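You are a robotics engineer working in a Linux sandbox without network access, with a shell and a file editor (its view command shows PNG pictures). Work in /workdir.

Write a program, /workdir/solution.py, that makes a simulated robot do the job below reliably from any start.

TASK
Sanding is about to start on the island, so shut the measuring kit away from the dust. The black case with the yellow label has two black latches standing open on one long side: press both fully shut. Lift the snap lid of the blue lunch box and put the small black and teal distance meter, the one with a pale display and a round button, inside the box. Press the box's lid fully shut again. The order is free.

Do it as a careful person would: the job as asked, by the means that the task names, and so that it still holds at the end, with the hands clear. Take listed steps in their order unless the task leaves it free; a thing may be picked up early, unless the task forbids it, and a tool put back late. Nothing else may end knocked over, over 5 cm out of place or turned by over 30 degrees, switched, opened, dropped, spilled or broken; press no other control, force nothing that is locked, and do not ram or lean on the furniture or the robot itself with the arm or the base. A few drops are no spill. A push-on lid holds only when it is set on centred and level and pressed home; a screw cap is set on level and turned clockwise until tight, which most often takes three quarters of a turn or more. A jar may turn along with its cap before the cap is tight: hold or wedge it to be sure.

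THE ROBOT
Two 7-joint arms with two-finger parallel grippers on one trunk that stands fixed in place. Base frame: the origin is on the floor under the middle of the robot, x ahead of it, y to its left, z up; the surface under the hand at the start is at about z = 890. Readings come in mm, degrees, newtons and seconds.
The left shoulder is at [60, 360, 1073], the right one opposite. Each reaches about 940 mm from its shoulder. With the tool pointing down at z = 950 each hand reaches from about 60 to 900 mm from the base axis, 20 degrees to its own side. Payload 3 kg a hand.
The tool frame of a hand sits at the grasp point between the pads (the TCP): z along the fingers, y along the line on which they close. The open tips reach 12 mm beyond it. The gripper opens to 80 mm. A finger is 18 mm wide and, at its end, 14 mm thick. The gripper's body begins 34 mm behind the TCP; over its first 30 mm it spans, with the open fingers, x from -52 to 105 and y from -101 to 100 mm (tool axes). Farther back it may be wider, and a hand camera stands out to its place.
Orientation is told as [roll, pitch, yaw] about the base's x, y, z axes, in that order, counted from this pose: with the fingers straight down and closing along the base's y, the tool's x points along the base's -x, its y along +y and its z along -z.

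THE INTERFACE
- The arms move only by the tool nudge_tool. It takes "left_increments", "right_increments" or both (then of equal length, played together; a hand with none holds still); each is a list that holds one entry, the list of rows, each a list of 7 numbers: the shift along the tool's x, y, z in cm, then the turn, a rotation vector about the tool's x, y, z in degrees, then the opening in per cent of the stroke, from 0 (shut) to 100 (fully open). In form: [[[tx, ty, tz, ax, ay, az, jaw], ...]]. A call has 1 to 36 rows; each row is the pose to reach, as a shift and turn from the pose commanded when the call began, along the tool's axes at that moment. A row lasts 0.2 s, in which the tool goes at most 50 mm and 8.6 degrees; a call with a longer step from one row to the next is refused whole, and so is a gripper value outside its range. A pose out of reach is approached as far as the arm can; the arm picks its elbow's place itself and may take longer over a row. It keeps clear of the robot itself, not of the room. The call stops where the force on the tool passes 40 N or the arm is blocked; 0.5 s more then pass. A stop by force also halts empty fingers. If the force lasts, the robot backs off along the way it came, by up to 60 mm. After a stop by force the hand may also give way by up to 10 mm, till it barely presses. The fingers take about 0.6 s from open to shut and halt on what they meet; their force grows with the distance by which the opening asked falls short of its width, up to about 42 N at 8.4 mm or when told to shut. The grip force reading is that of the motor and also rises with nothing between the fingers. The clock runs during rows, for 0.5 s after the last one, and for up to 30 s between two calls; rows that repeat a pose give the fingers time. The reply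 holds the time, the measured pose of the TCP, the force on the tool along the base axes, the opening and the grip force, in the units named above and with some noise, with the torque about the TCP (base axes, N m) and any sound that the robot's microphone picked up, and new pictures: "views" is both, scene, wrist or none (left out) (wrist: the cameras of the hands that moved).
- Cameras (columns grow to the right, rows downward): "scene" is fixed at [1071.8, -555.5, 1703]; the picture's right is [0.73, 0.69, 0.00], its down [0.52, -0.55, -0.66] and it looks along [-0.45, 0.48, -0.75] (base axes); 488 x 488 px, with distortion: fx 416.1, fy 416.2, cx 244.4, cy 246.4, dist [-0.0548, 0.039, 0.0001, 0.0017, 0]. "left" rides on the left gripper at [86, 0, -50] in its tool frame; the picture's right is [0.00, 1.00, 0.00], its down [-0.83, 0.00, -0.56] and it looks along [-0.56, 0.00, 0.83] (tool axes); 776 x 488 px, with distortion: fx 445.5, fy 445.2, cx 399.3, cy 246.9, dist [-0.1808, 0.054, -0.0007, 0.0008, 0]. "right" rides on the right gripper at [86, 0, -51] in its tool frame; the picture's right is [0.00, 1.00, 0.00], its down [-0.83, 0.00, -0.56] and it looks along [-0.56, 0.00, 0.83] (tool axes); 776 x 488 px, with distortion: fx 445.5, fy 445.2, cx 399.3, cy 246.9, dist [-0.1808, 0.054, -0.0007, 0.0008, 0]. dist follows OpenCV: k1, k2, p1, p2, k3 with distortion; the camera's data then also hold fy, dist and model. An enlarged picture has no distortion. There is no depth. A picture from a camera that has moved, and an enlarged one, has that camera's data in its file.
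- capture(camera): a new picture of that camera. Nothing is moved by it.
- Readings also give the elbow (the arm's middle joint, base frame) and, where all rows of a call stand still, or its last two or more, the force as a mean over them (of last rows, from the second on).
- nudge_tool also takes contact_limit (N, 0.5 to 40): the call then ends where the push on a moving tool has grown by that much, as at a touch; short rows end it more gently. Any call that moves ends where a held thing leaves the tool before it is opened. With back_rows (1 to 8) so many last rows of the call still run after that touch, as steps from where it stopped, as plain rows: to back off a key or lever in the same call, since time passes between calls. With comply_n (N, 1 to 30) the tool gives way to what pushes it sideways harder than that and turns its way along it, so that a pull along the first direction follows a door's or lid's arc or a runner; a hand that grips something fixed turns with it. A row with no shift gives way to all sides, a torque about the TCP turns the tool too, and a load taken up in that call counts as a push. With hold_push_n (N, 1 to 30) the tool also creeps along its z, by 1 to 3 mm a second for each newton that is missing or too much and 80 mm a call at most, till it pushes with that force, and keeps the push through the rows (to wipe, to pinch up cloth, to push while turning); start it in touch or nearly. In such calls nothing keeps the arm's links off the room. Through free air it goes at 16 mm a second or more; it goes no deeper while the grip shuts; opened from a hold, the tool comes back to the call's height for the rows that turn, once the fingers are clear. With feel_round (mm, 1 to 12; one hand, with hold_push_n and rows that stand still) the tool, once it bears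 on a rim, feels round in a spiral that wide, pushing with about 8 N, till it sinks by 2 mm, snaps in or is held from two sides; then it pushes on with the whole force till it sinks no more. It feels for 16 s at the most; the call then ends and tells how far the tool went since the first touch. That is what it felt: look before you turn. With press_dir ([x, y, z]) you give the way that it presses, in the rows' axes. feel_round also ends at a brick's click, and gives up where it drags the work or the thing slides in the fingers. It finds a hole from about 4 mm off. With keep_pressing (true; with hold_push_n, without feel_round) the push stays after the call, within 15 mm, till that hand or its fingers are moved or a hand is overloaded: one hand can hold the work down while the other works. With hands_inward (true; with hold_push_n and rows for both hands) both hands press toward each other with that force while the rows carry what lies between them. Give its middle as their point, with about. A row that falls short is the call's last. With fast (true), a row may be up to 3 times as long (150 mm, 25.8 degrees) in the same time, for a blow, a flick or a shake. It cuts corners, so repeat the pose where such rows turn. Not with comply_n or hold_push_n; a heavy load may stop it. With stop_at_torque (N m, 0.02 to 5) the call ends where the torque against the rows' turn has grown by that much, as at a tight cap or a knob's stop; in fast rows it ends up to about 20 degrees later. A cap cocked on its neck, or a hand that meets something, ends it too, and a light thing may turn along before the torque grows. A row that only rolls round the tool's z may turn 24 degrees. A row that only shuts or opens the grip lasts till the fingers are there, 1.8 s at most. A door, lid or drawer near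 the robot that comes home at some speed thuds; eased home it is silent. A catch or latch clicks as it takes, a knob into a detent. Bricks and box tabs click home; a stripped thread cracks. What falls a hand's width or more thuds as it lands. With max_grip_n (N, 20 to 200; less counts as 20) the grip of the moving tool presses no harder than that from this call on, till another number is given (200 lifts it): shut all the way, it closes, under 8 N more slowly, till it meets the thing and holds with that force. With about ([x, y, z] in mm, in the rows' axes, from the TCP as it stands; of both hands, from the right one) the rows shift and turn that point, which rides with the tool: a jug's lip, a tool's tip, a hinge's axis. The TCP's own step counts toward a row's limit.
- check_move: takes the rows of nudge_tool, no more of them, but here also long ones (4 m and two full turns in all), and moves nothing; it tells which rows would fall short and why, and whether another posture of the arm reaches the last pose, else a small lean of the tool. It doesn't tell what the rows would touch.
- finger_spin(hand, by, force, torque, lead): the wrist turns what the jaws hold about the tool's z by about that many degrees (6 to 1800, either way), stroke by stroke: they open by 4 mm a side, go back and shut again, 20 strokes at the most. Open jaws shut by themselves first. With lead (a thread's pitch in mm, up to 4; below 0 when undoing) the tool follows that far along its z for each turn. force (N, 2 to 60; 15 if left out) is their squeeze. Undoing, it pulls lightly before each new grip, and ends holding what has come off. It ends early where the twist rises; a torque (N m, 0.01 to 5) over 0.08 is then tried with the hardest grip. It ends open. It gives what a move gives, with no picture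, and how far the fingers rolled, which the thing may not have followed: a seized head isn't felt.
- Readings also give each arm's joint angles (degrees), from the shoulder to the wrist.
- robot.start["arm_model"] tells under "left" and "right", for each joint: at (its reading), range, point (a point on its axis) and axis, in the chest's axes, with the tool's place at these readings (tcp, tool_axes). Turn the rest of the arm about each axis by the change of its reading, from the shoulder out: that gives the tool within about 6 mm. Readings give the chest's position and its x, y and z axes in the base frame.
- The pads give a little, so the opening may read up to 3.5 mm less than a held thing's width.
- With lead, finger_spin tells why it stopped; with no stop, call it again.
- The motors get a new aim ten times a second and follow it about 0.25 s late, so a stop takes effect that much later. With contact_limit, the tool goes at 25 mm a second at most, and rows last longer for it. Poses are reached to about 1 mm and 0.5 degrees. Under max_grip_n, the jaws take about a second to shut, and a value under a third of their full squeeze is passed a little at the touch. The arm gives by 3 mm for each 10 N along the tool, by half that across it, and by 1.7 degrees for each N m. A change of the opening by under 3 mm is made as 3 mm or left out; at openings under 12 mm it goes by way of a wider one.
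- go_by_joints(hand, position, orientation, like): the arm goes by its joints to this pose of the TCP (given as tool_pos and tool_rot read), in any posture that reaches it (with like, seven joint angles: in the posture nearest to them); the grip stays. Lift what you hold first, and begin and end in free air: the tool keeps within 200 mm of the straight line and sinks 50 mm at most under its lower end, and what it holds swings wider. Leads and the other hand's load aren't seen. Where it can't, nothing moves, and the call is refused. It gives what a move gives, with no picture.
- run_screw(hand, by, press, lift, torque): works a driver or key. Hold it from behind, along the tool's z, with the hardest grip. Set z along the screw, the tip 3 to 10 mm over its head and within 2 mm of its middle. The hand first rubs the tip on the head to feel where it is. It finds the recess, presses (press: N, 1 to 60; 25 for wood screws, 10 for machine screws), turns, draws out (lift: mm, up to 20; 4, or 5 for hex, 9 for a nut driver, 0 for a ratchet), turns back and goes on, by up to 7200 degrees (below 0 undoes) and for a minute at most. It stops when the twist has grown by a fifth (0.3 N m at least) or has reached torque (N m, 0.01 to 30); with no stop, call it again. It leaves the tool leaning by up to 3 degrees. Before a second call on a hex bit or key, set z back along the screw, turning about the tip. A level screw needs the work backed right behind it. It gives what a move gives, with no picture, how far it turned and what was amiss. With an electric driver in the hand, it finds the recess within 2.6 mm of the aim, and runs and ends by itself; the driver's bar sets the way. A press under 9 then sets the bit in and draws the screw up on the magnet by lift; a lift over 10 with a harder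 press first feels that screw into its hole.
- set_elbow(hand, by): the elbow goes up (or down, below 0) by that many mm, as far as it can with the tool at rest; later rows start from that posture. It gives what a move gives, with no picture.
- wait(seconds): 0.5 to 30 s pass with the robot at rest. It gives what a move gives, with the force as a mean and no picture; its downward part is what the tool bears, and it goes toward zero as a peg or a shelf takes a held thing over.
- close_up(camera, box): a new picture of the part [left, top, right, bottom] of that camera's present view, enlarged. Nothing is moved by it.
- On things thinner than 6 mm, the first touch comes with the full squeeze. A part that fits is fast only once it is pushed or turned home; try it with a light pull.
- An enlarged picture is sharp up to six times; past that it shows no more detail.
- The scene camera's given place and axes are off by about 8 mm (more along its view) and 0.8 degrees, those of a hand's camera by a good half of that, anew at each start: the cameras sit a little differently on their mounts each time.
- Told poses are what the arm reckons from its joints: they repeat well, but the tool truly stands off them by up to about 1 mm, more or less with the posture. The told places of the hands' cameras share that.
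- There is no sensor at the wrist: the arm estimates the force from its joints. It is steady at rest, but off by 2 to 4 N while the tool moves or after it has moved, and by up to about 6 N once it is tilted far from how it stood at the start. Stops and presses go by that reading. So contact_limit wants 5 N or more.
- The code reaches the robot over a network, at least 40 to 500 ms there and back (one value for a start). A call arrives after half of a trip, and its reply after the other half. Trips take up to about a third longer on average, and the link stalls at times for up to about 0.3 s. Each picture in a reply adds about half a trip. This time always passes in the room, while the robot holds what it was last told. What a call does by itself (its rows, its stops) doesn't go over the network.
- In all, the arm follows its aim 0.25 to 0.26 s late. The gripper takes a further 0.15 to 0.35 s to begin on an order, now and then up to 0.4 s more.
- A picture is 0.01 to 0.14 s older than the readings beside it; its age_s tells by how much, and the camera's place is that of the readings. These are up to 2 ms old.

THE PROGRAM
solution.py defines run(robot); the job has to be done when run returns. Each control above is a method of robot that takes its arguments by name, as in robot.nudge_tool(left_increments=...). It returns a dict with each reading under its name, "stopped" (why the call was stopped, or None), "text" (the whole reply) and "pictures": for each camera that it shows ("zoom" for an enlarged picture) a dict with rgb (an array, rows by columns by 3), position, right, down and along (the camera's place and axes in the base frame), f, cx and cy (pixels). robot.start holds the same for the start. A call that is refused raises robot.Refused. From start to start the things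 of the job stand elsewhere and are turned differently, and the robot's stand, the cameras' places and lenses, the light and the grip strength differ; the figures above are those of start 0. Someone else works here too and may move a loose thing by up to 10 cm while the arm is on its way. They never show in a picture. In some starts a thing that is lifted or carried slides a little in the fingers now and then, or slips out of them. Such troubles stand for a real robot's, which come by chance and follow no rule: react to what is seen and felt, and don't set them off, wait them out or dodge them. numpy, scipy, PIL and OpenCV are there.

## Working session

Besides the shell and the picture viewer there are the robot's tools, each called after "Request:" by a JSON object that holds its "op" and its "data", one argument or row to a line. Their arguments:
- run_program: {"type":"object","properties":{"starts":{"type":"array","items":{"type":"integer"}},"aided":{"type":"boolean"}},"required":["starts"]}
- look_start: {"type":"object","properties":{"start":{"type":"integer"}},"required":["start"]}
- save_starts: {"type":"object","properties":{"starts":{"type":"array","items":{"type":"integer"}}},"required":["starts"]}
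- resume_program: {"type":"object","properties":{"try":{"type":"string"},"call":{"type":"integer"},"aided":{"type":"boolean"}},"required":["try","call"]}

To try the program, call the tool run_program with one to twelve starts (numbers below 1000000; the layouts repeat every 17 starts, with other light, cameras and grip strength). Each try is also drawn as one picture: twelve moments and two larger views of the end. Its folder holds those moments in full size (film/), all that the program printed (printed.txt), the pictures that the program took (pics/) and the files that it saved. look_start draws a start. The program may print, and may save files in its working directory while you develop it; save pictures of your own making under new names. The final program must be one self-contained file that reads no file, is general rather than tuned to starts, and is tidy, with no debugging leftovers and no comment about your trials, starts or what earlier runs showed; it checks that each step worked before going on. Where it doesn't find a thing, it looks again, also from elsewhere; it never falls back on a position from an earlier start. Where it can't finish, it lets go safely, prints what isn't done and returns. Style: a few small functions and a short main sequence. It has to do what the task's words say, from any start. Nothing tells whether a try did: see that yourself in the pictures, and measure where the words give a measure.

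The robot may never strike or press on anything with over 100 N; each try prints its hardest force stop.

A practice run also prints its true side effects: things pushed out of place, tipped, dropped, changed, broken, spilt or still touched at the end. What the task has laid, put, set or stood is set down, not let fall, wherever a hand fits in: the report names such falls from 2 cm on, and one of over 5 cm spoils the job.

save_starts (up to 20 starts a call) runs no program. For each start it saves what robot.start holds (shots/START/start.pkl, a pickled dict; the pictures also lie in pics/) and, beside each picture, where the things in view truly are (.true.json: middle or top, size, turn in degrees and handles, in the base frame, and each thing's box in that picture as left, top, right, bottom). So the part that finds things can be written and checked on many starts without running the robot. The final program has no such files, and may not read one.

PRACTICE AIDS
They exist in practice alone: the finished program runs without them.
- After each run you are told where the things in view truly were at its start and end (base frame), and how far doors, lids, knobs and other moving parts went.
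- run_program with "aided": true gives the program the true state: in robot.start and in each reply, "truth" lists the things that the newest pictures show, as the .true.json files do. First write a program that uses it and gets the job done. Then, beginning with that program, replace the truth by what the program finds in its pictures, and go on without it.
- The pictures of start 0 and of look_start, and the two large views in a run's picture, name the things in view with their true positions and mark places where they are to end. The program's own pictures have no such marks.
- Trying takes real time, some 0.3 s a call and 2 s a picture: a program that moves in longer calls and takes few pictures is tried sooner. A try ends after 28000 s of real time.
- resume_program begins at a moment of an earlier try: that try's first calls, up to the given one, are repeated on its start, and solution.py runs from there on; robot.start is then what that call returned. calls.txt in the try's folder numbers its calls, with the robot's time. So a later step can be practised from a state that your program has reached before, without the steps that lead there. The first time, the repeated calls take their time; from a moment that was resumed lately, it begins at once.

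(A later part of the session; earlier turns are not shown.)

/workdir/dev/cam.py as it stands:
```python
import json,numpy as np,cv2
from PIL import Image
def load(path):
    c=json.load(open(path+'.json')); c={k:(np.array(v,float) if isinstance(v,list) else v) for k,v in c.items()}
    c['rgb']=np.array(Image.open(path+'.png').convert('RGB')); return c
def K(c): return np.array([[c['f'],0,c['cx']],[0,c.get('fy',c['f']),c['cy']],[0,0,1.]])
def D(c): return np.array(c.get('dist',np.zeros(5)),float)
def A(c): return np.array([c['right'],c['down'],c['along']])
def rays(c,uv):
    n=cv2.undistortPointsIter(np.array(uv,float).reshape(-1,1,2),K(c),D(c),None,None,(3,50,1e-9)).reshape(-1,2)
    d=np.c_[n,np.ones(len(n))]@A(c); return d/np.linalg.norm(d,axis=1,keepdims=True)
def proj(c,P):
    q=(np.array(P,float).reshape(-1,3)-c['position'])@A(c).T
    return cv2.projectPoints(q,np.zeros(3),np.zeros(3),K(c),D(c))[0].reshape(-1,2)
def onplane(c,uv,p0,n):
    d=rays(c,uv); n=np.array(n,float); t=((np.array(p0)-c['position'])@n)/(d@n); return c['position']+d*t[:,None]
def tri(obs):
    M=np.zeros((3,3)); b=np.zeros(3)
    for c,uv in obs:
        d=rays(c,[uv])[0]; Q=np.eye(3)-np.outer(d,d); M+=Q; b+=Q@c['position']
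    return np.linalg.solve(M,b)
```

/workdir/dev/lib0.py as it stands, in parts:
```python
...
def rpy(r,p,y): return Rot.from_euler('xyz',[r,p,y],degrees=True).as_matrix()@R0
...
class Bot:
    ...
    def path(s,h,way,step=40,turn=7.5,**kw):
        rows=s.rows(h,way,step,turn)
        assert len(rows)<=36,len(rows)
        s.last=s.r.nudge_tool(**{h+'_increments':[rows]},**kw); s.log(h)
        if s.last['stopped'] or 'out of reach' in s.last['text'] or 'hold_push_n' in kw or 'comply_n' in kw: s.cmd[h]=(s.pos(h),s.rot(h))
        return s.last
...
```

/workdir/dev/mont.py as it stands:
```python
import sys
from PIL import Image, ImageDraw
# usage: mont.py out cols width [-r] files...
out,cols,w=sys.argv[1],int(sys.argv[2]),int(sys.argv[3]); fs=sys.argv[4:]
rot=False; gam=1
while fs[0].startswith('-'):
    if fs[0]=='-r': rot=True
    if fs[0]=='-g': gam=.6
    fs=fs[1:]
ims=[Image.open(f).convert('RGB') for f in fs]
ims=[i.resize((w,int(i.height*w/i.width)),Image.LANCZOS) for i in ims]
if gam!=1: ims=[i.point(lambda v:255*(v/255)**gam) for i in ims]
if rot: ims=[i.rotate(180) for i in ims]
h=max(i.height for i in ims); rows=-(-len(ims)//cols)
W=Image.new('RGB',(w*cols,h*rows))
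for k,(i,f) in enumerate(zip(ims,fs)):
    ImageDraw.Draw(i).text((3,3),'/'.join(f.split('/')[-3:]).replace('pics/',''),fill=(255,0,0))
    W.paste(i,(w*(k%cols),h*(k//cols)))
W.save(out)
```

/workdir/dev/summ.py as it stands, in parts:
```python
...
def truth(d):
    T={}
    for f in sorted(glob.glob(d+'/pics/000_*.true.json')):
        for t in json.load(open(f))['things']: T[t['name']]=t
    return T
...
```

Request:
{"op": "run_program", "data": {
  "starts": [0],
  "aided": true
}}

```text
start 0: the program ran to its end; ended at 30 s after 12 calls; force stops 0; side effects: none; picture: runs/008_start0/film.png
truly, at the start (base frame, mm): laser case left latch middle [723.0, 221.0, 942.0], turned to 70.0 degrees (shut 0.0, open 70.0); laser case right latch middle [723.0, 59.0, 942.0], turned to 70.0 degrees (shut 0.0, open 70.0); lunch box lid middle [770.0, -325.0, 957.0], turned to -0.0 degrees (shut 0.0, open 105.0); distance meter middle [685.0, -104.0, 906.0], turned 66.0 degrees; lunch box middle [773.0, -325.0, 911.0], turned -88.0 degrees; laser case lid middle [850.0, 140.0, 986.0], turned to -0.0 degrees (shut 0.0, open 105.0); laser case middle [836.0, 140.0, 922.0], turned -90.0 degrees
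truly, at the end (base frame, mm): laser case left latch middle [758.0, 222.0, 956.0], turned to 0.0 degrees (shut 0.0, open 70.0); laser case right latch middle [755.0, 60.0, 956.0], turned to -0.0 degrees (shut 0.0, open 70.0); lunch box lid middle [770.0, -325.0, 957.0], turned to -0.0 degrees (shut 0.0, open 105.0); distance meter middle [685.0, -104.0, 906.0], turned 66.0 degrees; lunch box middle [773.0, -325.0, 911.0], turned -88.0 degrees; distance meter measure button middle [697.0, -77.0, 926.0], slid to -0.0 (shut 0.0, open 4.0); laser case lid middle [864.0, 139.0, 986.0], turned to -0.0 degrees (shut 0.0, open 105.0); laser case middle [850.0, 139.0, 922.0], turned -91.0 degrees
truly, parts that move: laser case left latch turns from 0 (shut) to 70 (open) degrees: 70 at the start, -0 to 70 on the way, 0 at the end; laser case right latch turns from 0 (shut) to 70 (open) degrees: 70 at the start, -0 to 70 on the way, -0 at the end; lunch box lid turns from 0 (shut) to 105 (open) degrees: -0 at the start, -0 to -0 on the way, -0 at the end; laser case lid turns from 0 (shut) to 105 (open) degrees: -0 at the start, -0 to -0 on the way, -0 at the end; distance meter measure button slides from 0 (shut) to 4 (open) mm: -0 at the start, -0 to -0 on the way, -0 at the end; second gable blank hole mark slides from 0 (shut) to 9 (open) mm: 0 at the start, 0 to 0 on the way, 0 at the end
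0], 'pivot': [755.0, 223.0, 935.0], 'now': -0.0}
       laser case right latch {'centre': [729.0, 62.0, 942.0], 'pivot': [749.0, 61.0, 935.0], 'now': 70.0}
6 t 15.0 left [678.2, 221.5, 1013.2] [0.1, -30.1, -0.1] F [-0.1, -1.3, -0.2] w 79.8 0.1 stop None []
       laser case {'centre': [846.0, 139.0, 922.0], 'yaw': -92.0, 'tilt': 0}
       laser case left latch {'centre': [755.0, 223.0, 956.0], 'pivot': [755.0, 223.0, 935.0], 'now': -0.0}
       laser case right latch {'centre': [729.0, 62.0, 942.0], 'pivot': [749.0, 61.0, 935.0], 'now': 70.0}
7 t 16.9 left [674.1, 59.3, 1036.0] [0.2, -29.9, 0.1] F [-0.8, -0.5, 1.3] w 0.0 32.1 stop None []
8 t 18.5 left [674.0, 59.6, 935.9] [0.1, -30.0, 0.1] F [-0.5, -0.7, 1.3] w 0.0 32.7 stop None []
       laser case {'centre': [846.0, 139.0, 922.0], 'yaw': -92.0, 'tilt': 0}
       laser case left latch {'centre': [755.0, 223.0, 956.0], 'pivot': [755.0, 223.0, 935.0], 'now': -0.0}
       laser case right latch {'centre': [729.0, 62.0, 942.0], 'pivot': [749.0, 61.0, 935.0], 'now': 70.0}
9 t 23.5 left [718.3, 59.3, 969.2] [0.1, -30.0, 0.1] F [-1.8, -1.3, 0.4] w 0.0 32.2 stop None []
       laser case {'centre': [846.0, 139.0, 922.0], 'yaw': -92.0, 'tilt': 0}
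       laser case right latch {'centre': [740.0, 62.0, 954.0], 'pivot': [749.0, 61.0, 935.0], 'now': 25.8}
10 t 27.1 left [738.4, 59.0, 973.2] [0.1, -29.9, 0.0] F [-5.6, -0.7, 3.1] w 0.0 32.2 stop None ['heard: click']
       laser case {'centre': [850.0, 139.0, 922.0], 'yaw': -91.0, 'tilt': 0}
       laser case left latch {'centre': [758.0, 222.0, 956.0], 'pivot': [758.0, 222.0, 935.0], 'now': 0.0}
       laser case right latch {'centre': [755.0, 60.0, 956.0], 'pivot': [755.0, 60.0, 935.0], 'now': -0.0}
11 t 28.1 left [738.7, 59.0, 973.3] [0.1, -30.0, 0.1] F [-2.2, -1.6, 0.5] w 0.0 32.2 stop None []
       laser case {'centre': [850.0, 139.0, 922.0], 'yaw': -91.0, 'tilt': 0}
       laser case left latch {'centre': [758.0, 222.0, 956.0], 'pivot': [758.0, 222.0, 935.0], 'now': 0.0}
       laser case right latch {'centre': [755.0, 60.0, 956.0], 'pivot': [755.0, 60.0, 935.0], 'now': -0.0}
12 t 29.4 left [678.6, 59.1, 1012.9] [0.3, -30.3, -0.1] F [-0.8, -1.4, 0.5] w 80.0 0.0 stop None []
       laser case {'centre': [850.0, 139.0, 922.0], 'yaw': -91.0, 'tilt': 0}
       laser case left latch {'centre': [758.0, 222.0, 956.0], 'pivot': [758.0, 222.0, 935.0], 'now': 0.0}
       laser case right latch {'centre': [755.0, 60.0, 956.0], 'pivot': [755.0, 60.0, 935.0], 'now': -0.0}
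```

```bash
cd /workdir; d=$(ls -d runs/* | tail -1); head -24 $d/printed.txt
```

```text
1 t 2.1 left [673.6, 220.6, 1036.3] [0.0, -30.2, -0.1] F [-0.4, -0.4, 1.4] w 0.0 32.8 stop None []
2 t 3.9 left [674.0, 221.9, 935.1] [0.0, -30.0, 0.1] F [-1.0, -1.1, 1.1] w 0.0 32.7 stop None []
       laser case {'centre': [836.0, 140.0, 922.0], 'yaw': -90.0, 'tilt': 0}
       laser case left latch {'centre': [723.0, 221.0, 942.0], 'pivot': [742.0, 221.0, 935.0], 'now': 70.0}
       laser case right latch {'centre': [723.0, 59.0, 942.0], 'pivot': [742.0, 59.0, 935.0], 'now': 70.0}
3 t 8.9 left [717.9, 221.4, 969.4] [0.0, -30.0, 0.1] F [-1.0, 0.1, 0.5] w 0.0 32.8 stop None []
       laser case {'centre': [836.0, 140.0, 922.0], 'yaw': -90.0, 'tilt': 0}
       laser case left latch {'centre': [737.0, 221.0, 955.0], 'pivot': [743.0, 221.0, 935.0], 'now': 15.6}
       laser case right latch {'centre': [723.0, 59.0, 942.0], 'pivot': [743.0, 59.0, 935.0], 'now': 70.0}
4 t 12.5 left [737.9, 221.2, 972.9] [0.0, -30.0, 0.0] F [-3.5, -1.3, 1.3] w 0.0 32.6 stop None ['heard: click']
       laser case {'centre': [846.0, 139.0, 922.0], 'yaw': -92.0, 'tilt': 0}
       laser case left latch {'centre': [755.0, 223.0, 956.0], 'pivot': [755.0, 223.0, 935.0], 'now': -0.0}
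       laser case right latch {'centre': [729.0, 62.0, 942.0], 'pivot': [749.0, 61.0, 935.0], 'now': 70.0}
5 t 13.6 left [737.9, 221.2, 972.9] [0.0, -30.0, 0.0] F [-3.3, -1.4, 0.8] w 0.0 31.6 stop None []
       laser case {'centre': [846.0, 139.0, 922.0], 'yaw': -92.0, 'tilt': 0}
       laser case left latch {'centre': [755.0, 223.0, 956.0], 'pivot': [755.0, 223.0, 935.0], 'now': -0.0}
       laser case right latch {'centre': [729.0, 62.0, 942.0], 'pivot': [749.0, 61.0, 935.0], 'now': 70.0}
6 t 15.0 left [678.2, 221.5, 1013.2] [0.1, -30.1, -0.1] F [-0.1, -1.3, -0.2] w 79.8 0.1 stop None []
       laser case {'centre': [846.0, 139.0, 922.0], 'yaw': -92.0, 'tilt': 0}
       laser case left latch {'centre': [755.0, 223.0, 956.0], 'pivot': [755.0, 223.0, 935.0], 'now': -0.0}
       laser case right latch {'centre': [729.0, 62.0, 942.0], 'pivot': [749.0, 61.0, 935.0], 'now': 70.0}
7 t 16.9 left [674.1, 59.3, 1036.0] [0.2, -29.9, 0.1] F [-0.8, -0.5, 1.3] w 0.0 32.1 stop None []
8 t 18.5 left [674.0, 59.6, 935.9] [0.1, -30.0, 0.1] F [-0.5, -0.7, 1.3] w 0.0 32.7 stop None []
       laser case {'centre': [846.0, 139.0, 922.0], 'yaw': -92.0, 'tilt': 0}
```

```bash
cd /workdir; cat > /tmp/a.py <<'E'
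import sys,pickle; sys.path.insert(0,'/workdir/dev')
from cam import *; from lib0 import *
np.set_printoptions(precision=2,suppress=True,linewidth=200)
ims=[]
for i in range(17):
    s=pickle.load(open(f'/workdir/shots/{i}/start.pkl','rb'))
    for h in('right',):
        c=s['pictures'][h]; R=rpy(*s[h+'_tool_rot']); p=np.array(s[h+'_tool_pos'])
        print(i,h,R.T@(c['position']-p),R.T@c['along'],R.T@c['right'],c['f'],c['cx'],c['cy'],c['dist'],c['rgb'].shape)
        im=c['rgb'].copy()
        for x in(-9,9):
          for y in(-40,40):
            for z in (12,-6):
              q=proj(c,[p+R@[x,y,z]])[0]; cv2.circle(im,tuple(int(round(a)) for a in q),2,(255,0,0),-1)
        ims.append(np.hstack([im[-150:,110:260],im[-150:,520:670]]))
ims.append(ims[0]*0)
W=np.vstack([np.hstack(ims[k:k+3]) for k in range(0,18,3)])
Image.fromarray(W).resize((1350,1350)).save('/workdir/dev/m.png')
E
python3 /tmp/a.py
```

```text
0 right [ 85.6  -0.3 -50.6] [-0.56 -0.    0.83] [0. 1. 0.] 445.5 399.3 246.9 [-0.18  0.05 -0.    0.    0.  ] (488, 776, 3)
1 right [ 86.39  -0.25 -50.25] [-0.56 -0.    0.83] [0. 1. 0.] 445.5 399.3 246.9 [-0.18  0.05 -0.    0.    0.  ] (488, 776, 3)
2 right [ 85.8  -0.5 -50.4] [-0.56  0.    0.83] [ 0.  1. -0.] 445.5 399.3 246.9 [-0.18  0.05 -0.    0.    0.  ] (488, 776, 3)
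3 right [ 86.69  -1.05 -50.55] [-0.56  0.    0.83] [-0.  1. -0.] 445.5 399.3 246.9 [-0.18  0.05 -0.    0.    0.  ] (488, 776, 3)
4 right [ 85.9   0.7 -50.6] [-0.56 -0.    0.83] [-0.  1. -0.] 445.5 399.3 246.9 [-0.18  0.05 -0.    0.    0.  ] (488, 776, 3)
5 right [ 86.3    0.41 -50.5 ] [-0.56  0.    0.83] [-0.  1. -0.] 445.5 399.3 246.9 [-0.18  0.05 -0.    0.    0.  ] (488, 776, 3)
6 right [ 85.6   0.2 -50.3] [-0.56  0.    0.83] [0. 1. 0.] 445.5 399.3 246.9 [-0.18  0.05 -0.    0.    0.  ] (488, 776, 3)
7 right [ 85.5   0.1 -50.5] [-0.56  0.    0.83] [-0.  1. -0.] 445.5 399.3 246.9 [-0.18  0.05 -0.    0.    0.  ] (488, 776, 3)
8 right [ 86.4   0.5 -50.4] [-0.56 -0.    0.83] [-0.  1.  0.] 445.5 399.3 246.9 [-0.18  0.05 -0.    0.    0.  ] (488, 776, 3)
9 right [ 86.8   -0.25 -50.3 ] [-0.56 -0.    0.83] [0. 1. 0.] 445.5 399.3 246.9 [-0.18  0.05 -0.    0.    0.  ] (488, 776, 3)
10 right [ 86.61   0.6  -50.45] [-0.56 -0.    0.83] [-0.  1.  0.] 445.5 399.3 246.9 [-0.18  0.05 -0.    0.    0.  ] (488, 776, 3)
11 right [ 86.71   0.45 -50.25] [-0.56  0.    0.83] [ 0.  1. -0.] 445.5 399.3 246.9 [-0.18  0.05 -0.    0.    0.  ] (488, 776, 3)
12 right [ 85.8    0.31 -50.2 ] [-0.56  0.    0.83] [ 0.  1. -0.] 445.5 399.3 246.9 [-0.18  0.05 -0.    0.    0.  ] (488, 776, 3)
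13 right [ 88.5  -0.4 -49. ] [-0.56 -0.    0.83] [-0.  1. -0.] 445.5 399.3 246.9 [-0.18  0.05 -0.    0.    0.  ] (488, 776, 3)
14 right [ 86.7  -0.3 -50.5] [-0.56 -0.    0.83] [-0.  1.  0.] 445.5 399.3 246.9 [-0.18  0.05 -0.    0.    0.  ] (488, 776, 3)
15 right [ 86.4  -1.1 -50.3] [-0.56  0.    0.83] [0. 1. 0.] 445.5 399.3 246.9 [-0.18  0.05 -0.    0.    0.  ] (488, 776, 3)
16 right [ 85.42   0.74 -49.35] [-0.56  0.    0.83] [-0.  1. -0.] 445.5 399.3 246.9 [-0.18  0.05 -0.    0.    0.  ] (488, 776, 3)
```

View /workdir/dev/m.png

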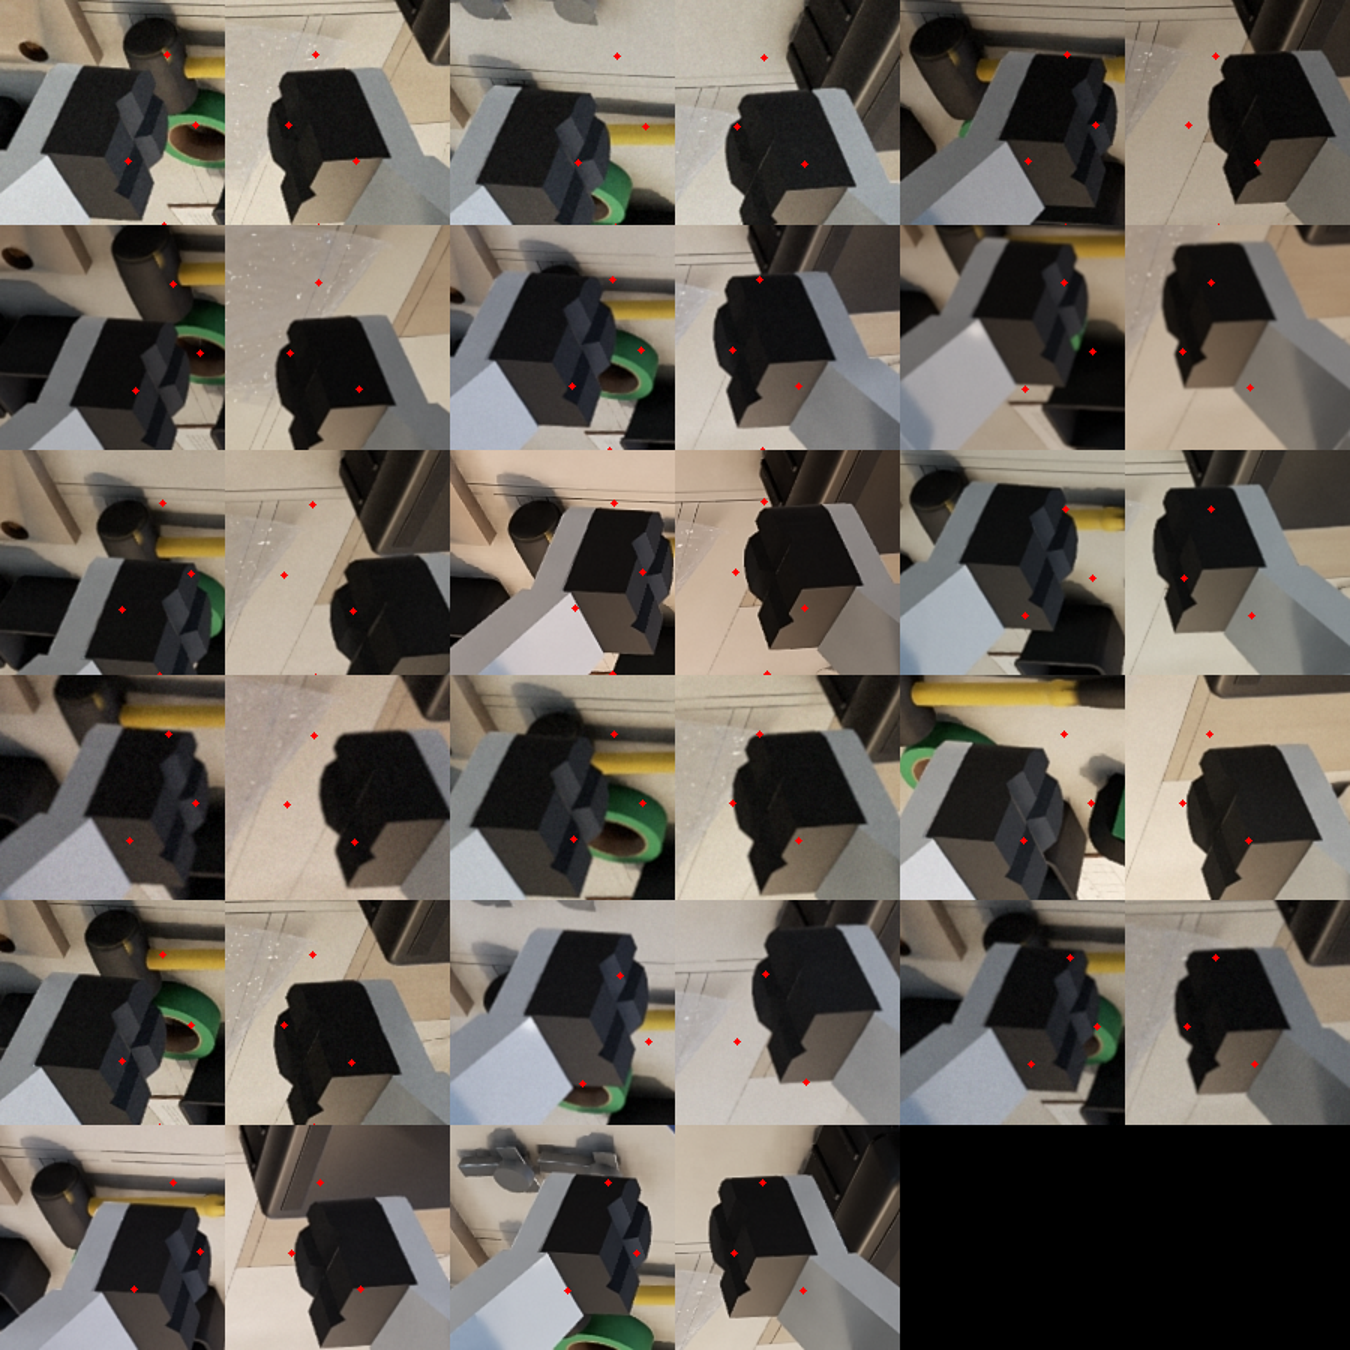

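```bash
cd /workdir; cat > dev/lib1.py <<'E'
import numpy as np, cv2, pickle
from scipy.spatial.transform import Rotation
TABLE=890.
DOWN=np.diag([-1.,1.,-1.])
def turn(roll,pitch,yaw): return Rotation.from_euler('xyz',[roll,pitch,yaw],degrees=True).as_matrix()
def axes(pose): return turn(*pose[3:])@DOWN
def wrap(a,mid=0): return (a-mid+180)%360-180+mid
def pose_at(point,angles,part=(0,0,0)): return np.r_[point-turn(*angles)@DOWN@np.array(part,float),angles]
def spot(thing,local): return turn(0,0,thing[2])@np.array(local,float)+[thing[0],thing[1],TABLE]
def on_lid(box,angle,local): return spot(box,turn(0,angle,0)@np.array(local,float)+[71,0,44])
LOG=[]
def log(*a):
    LOG.append(' '.join(str(x) for x in a)); open('log.txt','w').write('\n'.join(LOG)+'\n')
class Arm:
    def __init__(s,robot,side):
        s.robot,s.side,s.reply=robot,side,robot.start; s.mid=45 if side=='right' else -45
        s.aim=s.pose(); s.jaw=s.reply[side+'_gripper_width']
    def pose(s):
        p=np.r_[s.reply[s.side+'_tool_pos'],s.reply[s.side+'_tool_rot']]; p[5]=wrap(p[5],s.mid); return p
    def move(s,*way,step=40,jaw=None,**kw):
        if jaw is not None: s.jaw=min(80,jaw)
        P=[s.aim]
        for g in way or [s.aim]:
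            d=np.asarray(g,float)-P[-1]; a=P[-1]
            n=int(max(1,np.ceil(np.linalg.norm(d[:3])/step),np.ceil(np.abs(d[3:]).sum()/8)))
            P+=[a+d*k/n for k in range(1,n+1)]
        P=P[1:]
        while P:
            part,P=P[:36],P[36:]; R=axes(s.aim)
            rows=[[*(R.T@(p[:3]-s.aim[:3])/10),*Rotation.from_matrix(R.T@axes(p)).as_rotvec(degrees=True),s.jaw/.8] for p in part]
            L=s.reply=s.robot.nudge_tool(**{s.side+'_increments':[np.array(rows).tolist()]},**kw); h=s.side
            extra=[l for l in L['text'].split('\n') if not l.startswith(('left_','right_','clock','chest')) and 'allow a turn' not in l]
            log('t',L['clock'],h,L[h+'_tool_pos'],L[h+'_tool_rot'],'F',L[h+'_wrist_force'],'w',L[h+'_gripper_width'],L[h+'_finger_force'],'stop',L['stopped'],extra, 'J',np.round(L[h+'_joint angles']).astype(int).tolist())
            if kw.get('views'): note(L)
            s.aim=part[-1]
            if L['stopped'] or np.linalg.norm(s.pose()[:3]-s.aim[:3])>2.5: s.aim=s.pose()
            if L['stopped'] or 'out of reach' in L['text']: return False
        return True
TRUTH={}
def note(r):
    for t in r.get('truth',[]): TRUTH[t['name']]=t
    T=TRUTH
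    log('      box',np.round(box_now(),1),T['lunch box']['centre'][2],T['lunch box']['tilt'],'lid',T['lunch box lid']['now'],'meter',T['distance meter']['centre'],T['distance meter']['yaw'],T['distance meter']['tilt'])
def box_now():
    t=TRUTH['lunch box']; return np.array([*t['centre'][:2],wrap(t['yaw']+90)])
def meter_now():
    t=TRUTH['distance meter']; return np.array([*t['centre'][:2],t['yaw']])
def up(p,dz): return p+[0,0,dz,0,0,0]
E
cat > dev/e6.py <<'E'
def lip(box,th,out=0):
    al=np.interp(th,[5,65],[20,98])
    return pose_at(on_lid(box,th,[-144-out,0,6]),[0,th-al,box[2]],[-6,0,9])
def run(robot):
    A=Arm(robot,'right'); Lf=Arm(robot,'left'); note(robot.start)
    Lf.move([500,400,1250,0,0,0])
    # drag
    for k in range(3):
        box=box_now(); az=np.degrees(np.arctan2(box[1]+360,box[0]-60))
        p=pose_at(spot(box,[0,0,75]),[0,-25,az],[9,0,12])
        A.move(up(p,60),views='scene')
        if np.linalg.norm(box_now()-box)<3: break
    A.move(up(p,-10),step=5,contact_limit=6,views='both')
    d=-turn(0,0,az)@[70,0,0]
    A.move(A.aim+[*d,0,0,0],step=5,hold_push_n=6,press_dir=(axes(A.aim).T@[0,0,-1]).tolist(),views='both')
    A.aim=A.pose(); A.move(up(A.aim,60),views='both')
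    for k in range(3):
        box=box_now()
        A.move(up(lip(box,0,15),70)); A.move(lip(box,0,15),step=10,contact_limit=10,views='wrist')
        if np.linalg.norm(box_now()-box)<3: break
        A.move(up(A.aim,70),views='both')
    A.move(lip(box,0,-4),step=3); A.move(jaw=68,views='wrist')
    box[:2]=spot(box,[3.5,0,0])[:2]
    A.move(*[lip(box,t) for t in range(2,41,2)],views='both')
    A.move(*[lip(box,t) for t in range(42,83,2)],views='both')
    A.move(jaw=80,views='both')
    A.move(up(A.aim,30)+[*(turn(0,0,box[2])@[-60,0,0]),0,0,0],views='both')
    for k in range(3):
        m=meter_now(); yaw=wrap(m[2]*2)/2
        g=np.r_[spot(m,[0,0,24]),0,0,yaw]
        A.move(up(g,215)); A.move(up(g,60)); A.move(g,step=10,contact_limit=10,views='wrist')
        if np.linalg.norm(meter_now()-m)<3: break
        A.move(up(A.aim,100),views='both')
    A.move(jaw=0,views='wrist'); A.move(up(g,100),views='both')
    box=box_now(); yaw=wrap((box[2]+90)*2,60)/2
    q=np.r_[spot(box,[-6,0,26]),0,0,yaw]
    A.move(up(q,100),views='both')
    A.move(up(q,30),step=10,contact_limit=8,views='both')
    A.move(up(q,-4),step=3,contact_limit=6,views='both')
    A.move(jaw=65,views='both'); A.move(up(q,60),step=10,views='both'); A.move(up(q,170),jaw=80,views='both')
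    box=box_now(); sg=1 if wrap(yaw-box[2])>0 else -1
    def cage(point,tilt,part): return pose_at(point,[-tilt*sg,0,yaw],[0,part[0]*-sg,part[1]])
    rear=lambda th,r,t: cage(on_lid(box,th,[-r,0,t]),20,(40,12))
    A.move(rear(105,165,40),views='both')
    A.move(rear(105,120,38),step=10,contact_limit=8,views='both')
    A.move(*[rear(t,120,31) for t in range(103,80,-3)],views='both')
    A.move(*[rear(t,120,31) for t in range(79,62,-3)],views='both')
    front=lambda th,out=0: cage(on_lid(box,th,[-146-out,0,0]),np.interp(th,[20,55],[35,22]),(-40,-2))
    A.move(*[front(t) for t in range(52,29,-3)],views='both')
    A.move(*[front(t) for t in range(27,9,-3)],views='both')
    A.move(front(10,25),step=2,views='both')
    A.move(up(A.aim,60),jaw=0,views='both')
    p=np.r_[spot(box,[-45,0,75+12]),0,0,yaw]
    A.move(up(p,25)); A.move(up(p,-10),step=2,contact_limit=10,views='both')
    A.move(up(p,100),jaw=80,views='both')
E
cat dev/lib1.py dev/e6.py > solution.py
```

```text
(no output)
```

Request:
{"op": "run_program", "data": {
  "starts": [10],
  "aided": true
}}

```text
start 10: the program ran to its end; ended at 83 s after 35 calls; force stops 0; side effects: lunch box was pushed out of place; picture: runs/009_start10/film.png
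truly, at the start (base frame, mm): laser case left latch middle [723.0, 171.0, 942.0], turned to 70.0 degrees (shut 0.0, open 70.0); laser case right latch middle [723.0, 9.0, 942.0], turned to 70.0 degrees (shut 0.0, open 70.0); lunch box lid middle [790.0, -341.0, 957.0], turned to -0.0 degrees (shut 0.0, open 105.0); distance meter middle [638.0, -96.0, 906.0], turned -160.0 degrees; lunch box middle [792.0, -340.0, 911.0], turned -65.0 degrees; laser case lid middle [850.0, 90.0, 986.0], turned to -0.0 degrees (shut 0.0, open 105.0); distance meter measure button middle [610.0, -106.0, 926.0], slid to -0.0 (shut 0.0, open 4.0); laser case middle [836.0, 90.0, 922.0], turned -90.0 degrees
truly, at the end (base frame, mm): laser case left latch middle [723.0, 171.0, 942.0], turned to 70.0 degrees (shut 0.0, open 70.0); laser case right latch middle [723.0, 9.0, 942.0], turned to 70.0 degrees (shut 0.0, open 70.0); lunch box lid middle [731.0, -341.0, 957.0], turned to -0.0 degrees (shut 0.0, open 105.0); distance meter middle [728.0, -342.0, 910.0], turned -65.0 degrees; lunch box middle [733.0, -340.0, 911.0], turned -65.0 degrees; distance meter measure button middle [740.0, -369.0, 930.0], slid to -0.0 (shut 0.0, open 4.0); cup hinge middle [853.0, -582.0, 902.0], turned 174.0 degrees; cup hinge middle [858.0, -667.0, 902.0], turned -173.0 degrees
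truly, parts that move: laser case left latch turns from 0 (shut) to 70 (open) degrees: 70 at the start, 70 to 70 on the way, 70 at the end; laser case right latch turns from 0 (shut) to 70 (open) degrees: 70 at the start, 70 to 70 on the way, 70 at the end; lunch box lid turns from 0 (shut) to 105 (open) degrees: -0 at the start, -0 to 105 on the way, -0 at the end; laser case lid turns from 0 (shut) to 105 (open) degrees: -0 at the start, -0 to -0 on the way, -0 at the end; distance meter measure button slides from 0 (shut) to 4 (open) mm: -0 at the start, -0 to -0 on the way, -0 at the end; yellow tape measure hook slides from 0 (shut) to 75 (open) mm: -0 at the start, -0 to -0 on the way, -0 at the end; first island cupboard left door turns from 0 (shut) to 88 (open) degrees: 0 at the start, 0 to 0 on the way, 0 at the end
```

```bash
cd /workdir; d=$(ls -d runs/* | tail -1); cat $d/log.txt | sed 's/ J \[.*//'
```

```text
      box [ 792. -340.   25.] 911.0 0 lid -0.0 meter [638.0, -96.0, 906.0] -160.0 0
t 2.8 left [500.3, 398.6, 1250.1] [0.0, 0.0, 0.0] F [1.0, -0.1, -0.9] w 80.0 0.0 stop None []
t 5.1 right [794.5, -339.2, 1040.1] [0.2, -24.8, 1.4] F [1.3, -0.4, 0.5] w 80.0 0.2 stop None []
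      box [ 792. -340.   25.] 911.0 0 lid -0.0 meter [638.0, -96.0, 906.0] -160.0 0
t 8.6 right [794.8, -339.3, 980.0] [0.0, -25.2, 1.5] F [0.7, 0.2, 0.4] w 80.0 0.1 stop stopped in row 14 (right hand): the force on the tool changed by as much as was asked; the commanded pose now lies on the row's line, as far along as the tool got ["stopped in row 14 (right hand): the force on the tool changed by as much as was asked; the commanded pose now lies on the row's line, as far along as the tool got"]
      box [ 792. -340.   25.] 911.0 0 lid -0.0 meter [638.0, -96.0, 906.0] -160.0 0
t 12.3 right [726.1, -342.3, 979.9] [0.0, -25.6, 1.5] F [4.0, 0.6, 6.1] w 80.0 0.1 stop None []
      box [ 728. -343.   25.] 911.0 0 lid -0.0 meter [638.0, -96.0, 906.0] -160.0 0
t 13.4 right [725.2, -342.0, 1035.8] [0.0, -25.1, 1.5] F [2.4, -0.1, -1.0] w 80.0 0.0 stop None []
      box [ 727. -343.   25.] 911.0 0 lid -0.0 meter [638.0, -96.0, 906.0] -160.0 0
t 15.2 right [639.2, -384.0, 1016.5] [0.1, -20.1, 25.1] F [2.2, 0.5, 0.1] w 80.0 0.0 stop None []
t 18.6 right [639.2, -383.5, 947.3] [0.1, -20.1, 25.1] F [2.0, 0.4, 0.6] w 80.0 0.0 stop None []
      box [ 727. -343.   25.] 911.0 0 lid -0.0 meter [638.0, -96.0, 906.0] -160.0 0
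t 20.6 right [657.2, -375.7, 947.0] [0.1, -20.1, 25.0] F [0.8, 0.3, -1.2] w 80.0 0.0 stop None []
t 21.8 right [657.1, -375.6, 947.0] [0.1, -20.1, 25.0] F [1.3, 0.4, -1.2] w 69.9 7.8 stop None []
      box [ 730. -342.   25.] 911.0 0 lid -0.0 meter [638.0, -96.0, 906.0] -160.0 0
t 26.5 right [689.8, -360.5, 1037.2] [0.0, -25.2, 25.1] F [0.4, 0.5, -1.4] w 69.9 8.4 stop None []
      box [ 730. -342.   25.] 912.0 0 lid 39.9 meter [638.0, -96.0, 906.0] -160.0 0
t 31.4 right [774.0, -320.9, 1085.3] [0.0, -16.2, 24.8] F [1.6, 0.4, -1.1] w 69.8 7.2 stop None []
      box [ 733. -340.   25.] 911.0 0 lid 80.8 meter [638.0, -96.0, 906.0] -160.0 0
t 32.8 right [773.8, -321.1, 1085.0] [-0.1, -15.9, 25.1] F [2.2, 0.6, -1.4] w 79.8 0.0 stop None []
      box [ 733. -340.   25.] 911.0 0 lid 81.5 meter [638.0, -96.0, 906.0] -160.0 0
t 33.9 right [720.4, -346.4, 1114.1] [0.0, -16.0, 25.1] F [2.3, 1.7, -0.9] w 79.8 0.1 stop None []
      box [ 732. -340.   25.] 911.0 0 lid 105.0 meter [638.0, -96.0, 906.0] -160.0 0
t 36.0 right [638.0, -96.1, 1129.7] [0.0, -0.1, 19.8] F [0.8, 0.5, -0.6] w 79.8 0.1 stop None []
t 37.4 right [637.8, -95.9, 974.4] [0.2, 0.2, 19.9] F [1.7, -0.4, 0.3] w 79.8 0.2 stop None []
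t 40.4 right [637.9, -95.8, 914.3] [0.2, 0.2, 19.9] F [1.2, 0.4, -0.5] w 79.8 0.1 stop None []
      box [ 732. -340.   25.] 911.0 0 lid 105.0 meter [638.0, -96.0, 906.0] -160.0 0
t 42.2 right [637.9, -95.8, 914.4] [0.2, 0.1, 19.9] F [0.3, 0.1, 1.9] w 54.8 41.4 stop None []
      box [ 732. -340.   25.] 911.0 0 lid 105.0 meter [638.0, -96.0, 906.0] -160.0 0
t 43.5 right [638.1, -96.5, 1013.9] [0.2, 0.2, 19.9] F [0.7, 0.1, -1.9] w 54.8 41.5 stop None []
      box [ 732. -340.   25.] 911.0 0 lid 105.0 meter [638.0, -97.0, 1005.0] -160.0 0
t 46.6 right [727.1, -341.5, 1016.9] [0.2, 0.1, 114.7] F [0.9, 0.6, -1.7] w 54.8 41.5 stop None []
      box [ 732. -340.   25.] 911.0 0 lid 105.0 meter [727.0, -342.0, 1008.0] -66.0 0
t 50.1 right [726.9, -342.4, 945.9] [0.3, 0.1, 115.1] F [2.3, 1.0, -2.5] w 54.8 42.1 stop None []
      box [ 732. -340.   25.] 911.0 0 lid 105.0 meter [727.0, -342.0, 937.0] -65.0 0
t 53.3 right [727.2, -341.8, 918.5] [0.1, 0.2, 115.1] F [0.6, 0.5, 0.1] w 54.8 42.6 stop stopped in row 12 (right hand): the force on the tool changed by as much as was asked; the commanded pose now lies on the row's line, as far along as the tool got ["stopped in row 12 (right hand): the force on the tool changed by as much as was asked; the commanded pose now lies on the row's line, as far along as the tool got"]
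      box [ 732. -340.   25.] 911.0 0 lid 105.0 meter [727.0, -342.0, 910.0] -65.0 0
t 54.4 right [727.2, -341.9, 918.5] [0.2, 0.2, 115.2] F [0.5, 0.3, 0.0] w 64.8 0.1 stop None []
      box [ 732. -340.   25.] 911.0 0 lid 105.0 meter [727.0, -342.0, 910.0] -65.0 0
t 56.4 right [725.7, -343.2, 976.3] [0.1, -0.5, 115.2] F [1.3, 0.4, -0.5] w 64.8 0.2 stop None []
      box [ 732. -340.   25.] 911.0 0 lid 105.0 meter [727.0, -342.0, 910.0] -65.0 0
t 57.7 right [726.4, -343.6, 1085.8] [0.1, -0.5, 115.2] F [1.0, 0.5, 0.5] w 79.8 0.0 stop None []
      box [ 732. -340.   25.] 911.0 0 lid 105.0 meter [727.0, -342.0, 910.0] -65.0 0
t 59.1 right [831.8, -294.0, 1080.1] [-19.8, -0.2, 115.2] F [2.0, 0.6, 0.5] w 79.8 0.1 stop None []
      box [ 732. -340.   25.] 911.0 0 lid 105.0 meter [727.0, -342.0, 910.0] -65.0 0
t 61.7 right [819.7, -299.5, 1038.0] [-19.9, -0.2, 115.2] F [2.6, 0.9, -0.4] w 79.8 0.3 stop None []
      box [ 732. -341.   25.] 911.0 0 lid 104.1 meter [726.0, -342.0, 910.0] -65.0 0
t 64.0 right [771.2, -322.6, 1054.1] [-19.9, -0.2, 115.2] F [1.6, 0.3, -0.2] w 79.8 0.1 stop None []
      box [ 732. -341.   25.] 911.0 0 lid 80.8 meter [726.0, -342.0, 910.0] -65.0 0
t 66.1 right [735.8, -339.6, 1053.4] [-19.8, -0.1, 115.2] F [2.0, 0.5, 1.0] w 79.8 0.1 stop None []
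      box [ 732. -341.   25.] 911.0 0 lid 44.0 meter [726.0, -342.0, 910.0] -65.0 0
t 68.4 right [714.0, -349.1, 1028.1] [-30.8, 0.0, 114.9] F [2.6, 0.8, -0.9] w 79.8 0.3 stop None []
      box [ 732. -341.   25.] 911.0 0 lid 29.6 meter [726.0, -342.0, 910.0] -65.0 0
t 70.3 right [697.2, -356.5, 985.9] [-34.6, -0.3, 115.0] F [0.9, -0.2, -0.6] w 80.0 0.6 stop None []
      box [ 733. -340.   25.] 911.0 0 lid 10.3 meter [727.0, -342.0, 910.0] -65.0 0
t 73.7 right [674.2, -367.3, 985.5] [-34.6, -0.3, 114.9] F [2.8, 1.0, 1.1] w 79.8 0.0 stop None ['heard: click']
      box [ 733. -340.   25.] 911.0 0 lid -0.0 meter [727.0, -342.0, 910.0] -65.0 0
t 75.3 right [673.8, -367.8, 1045.3] [-35.2, -0.1, 114.9] F [2.4, -1.0, -1.7] w 0.0 23.4 stop None []
      box [ 733. -340.   25.] 911.0 0 lid -0.0 meter [727.0, -342.0, 910.0] -65.0 0
t 77.1 right [691.3, -359.8, 1001.9] [0.1, -0.1, 115.1] F [2.3, 0.4, -0.8] w 0.0 23.6 stop None []
t 81.0 right [690.9, -360.0, 977.4] [0.0, -0.1, 115.0] F [1.9, 0.5, 0.5] w 0.0 23.3 stop stopped in row 16 (right hand): the force on the tool changed by as much as was asked; the commanded pose now lies on the row's line, as far along as the tool got ["stopped in row 16 (right hand): the force on the tool changed by as much as was asked; the commanded pose now lies on the row's line, as far along as the tool got"]
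      box [ 733. -340.   25.] 911.0 0 lid -0.0 meter [728.0, -342.0, 910.0] -65.0 0
t 82.4 right [690.7, -358.4, 1077.0] [0.0, -0.2, 115.0] F [1.6, -0.2, 0.0] w 79.6 0.1 stop None []
      box [ 733. -340.   25.] 911.0 0 lid -0.0 meter [728.0, -342.0, 910.0] -65.0 0
```

```bash
cd /workdir; P=runs/009_start10/pics; ls $P/*right.png | tr '\n' ' ' | sed "s#$P/##g"; python3 dev/mont.py dev/m.png 3 517 $(ls $P/*right.png | sed -n '2p;4p;5p;6p;10p;11p;13p;14p;18p;19p;20p;29p')
```

```text
000_right.png 003_right.png 004_right.png 005_right.png 007_right.png 010_right.png 011_right.png 012_right.png 013_right.png 014_right.png 017_right.png 019_right.png 020_right.png 021_right.png 022_right.png 023_right.png 024_right.png 025_right.png 026_right.png 027_right.png 028_right.png 029_right.png 030_right.png 031_right.png 032_right.png 033_right.png 034_right.png 036_right.png 037_right.png 
```

View /workdir/dev/m.png

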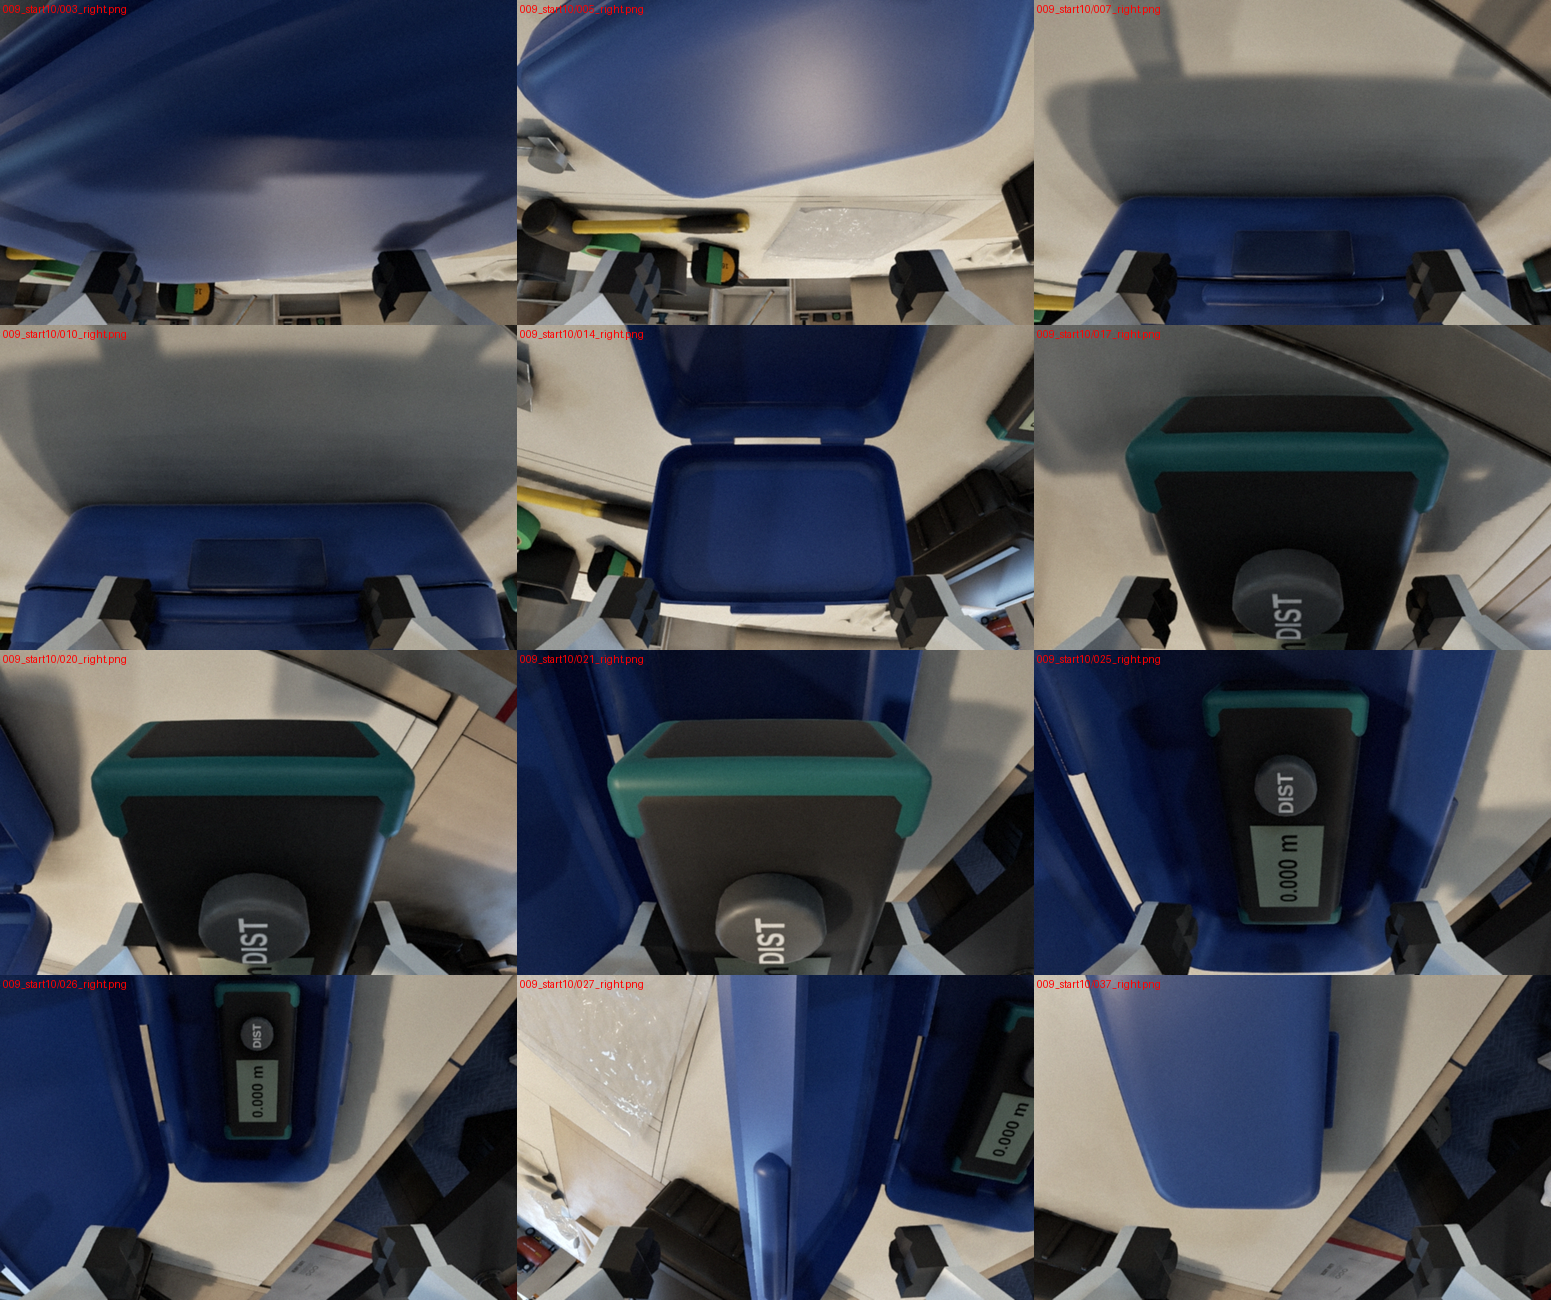

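```bash
cd /workdir; cat > /tmp/a.py <<'E'
import sys,pickle; sys.path.insert(0,'/workdir/dev')
from cam import *; from summ import truth
ims=[]
for i in range(17):
    s=pickle.load(open(f'/workdir/shots/{i}/start.pkl','rb')); T=truth(f'/workdir/shots/{i}')
    for name,half in(('distance meter',75),):
      for h in('right','left'):
        c=s['pictures'][h]; q=proj(c,[T[name]['centre']])[0]
        im=cv2.getRectSubPix(c['rgb'],(2*half,2*half),(float(q[0]),float(q[1])))
        cv2.putText(im,f'{i}{h[0]}',(2,12),0,.45,(255,0,0)); ims.append(im)
ims+= [ims[0]*0]*2
W=np.vstack([np.hstack(ims[k:k+9]) for k in range(0,36,9)])
Image.fromarray(W).save('/workdir/dev/m.png')
E
python3 /tmp/a.py; python3 dev/mont.py dev/m2.png 4 388 $(for i in 1 2 3 5 6 7 8 9 11 12 13 16; do echo shots/$i/pics/000_left.png; done)
```

```text
(no output)
```

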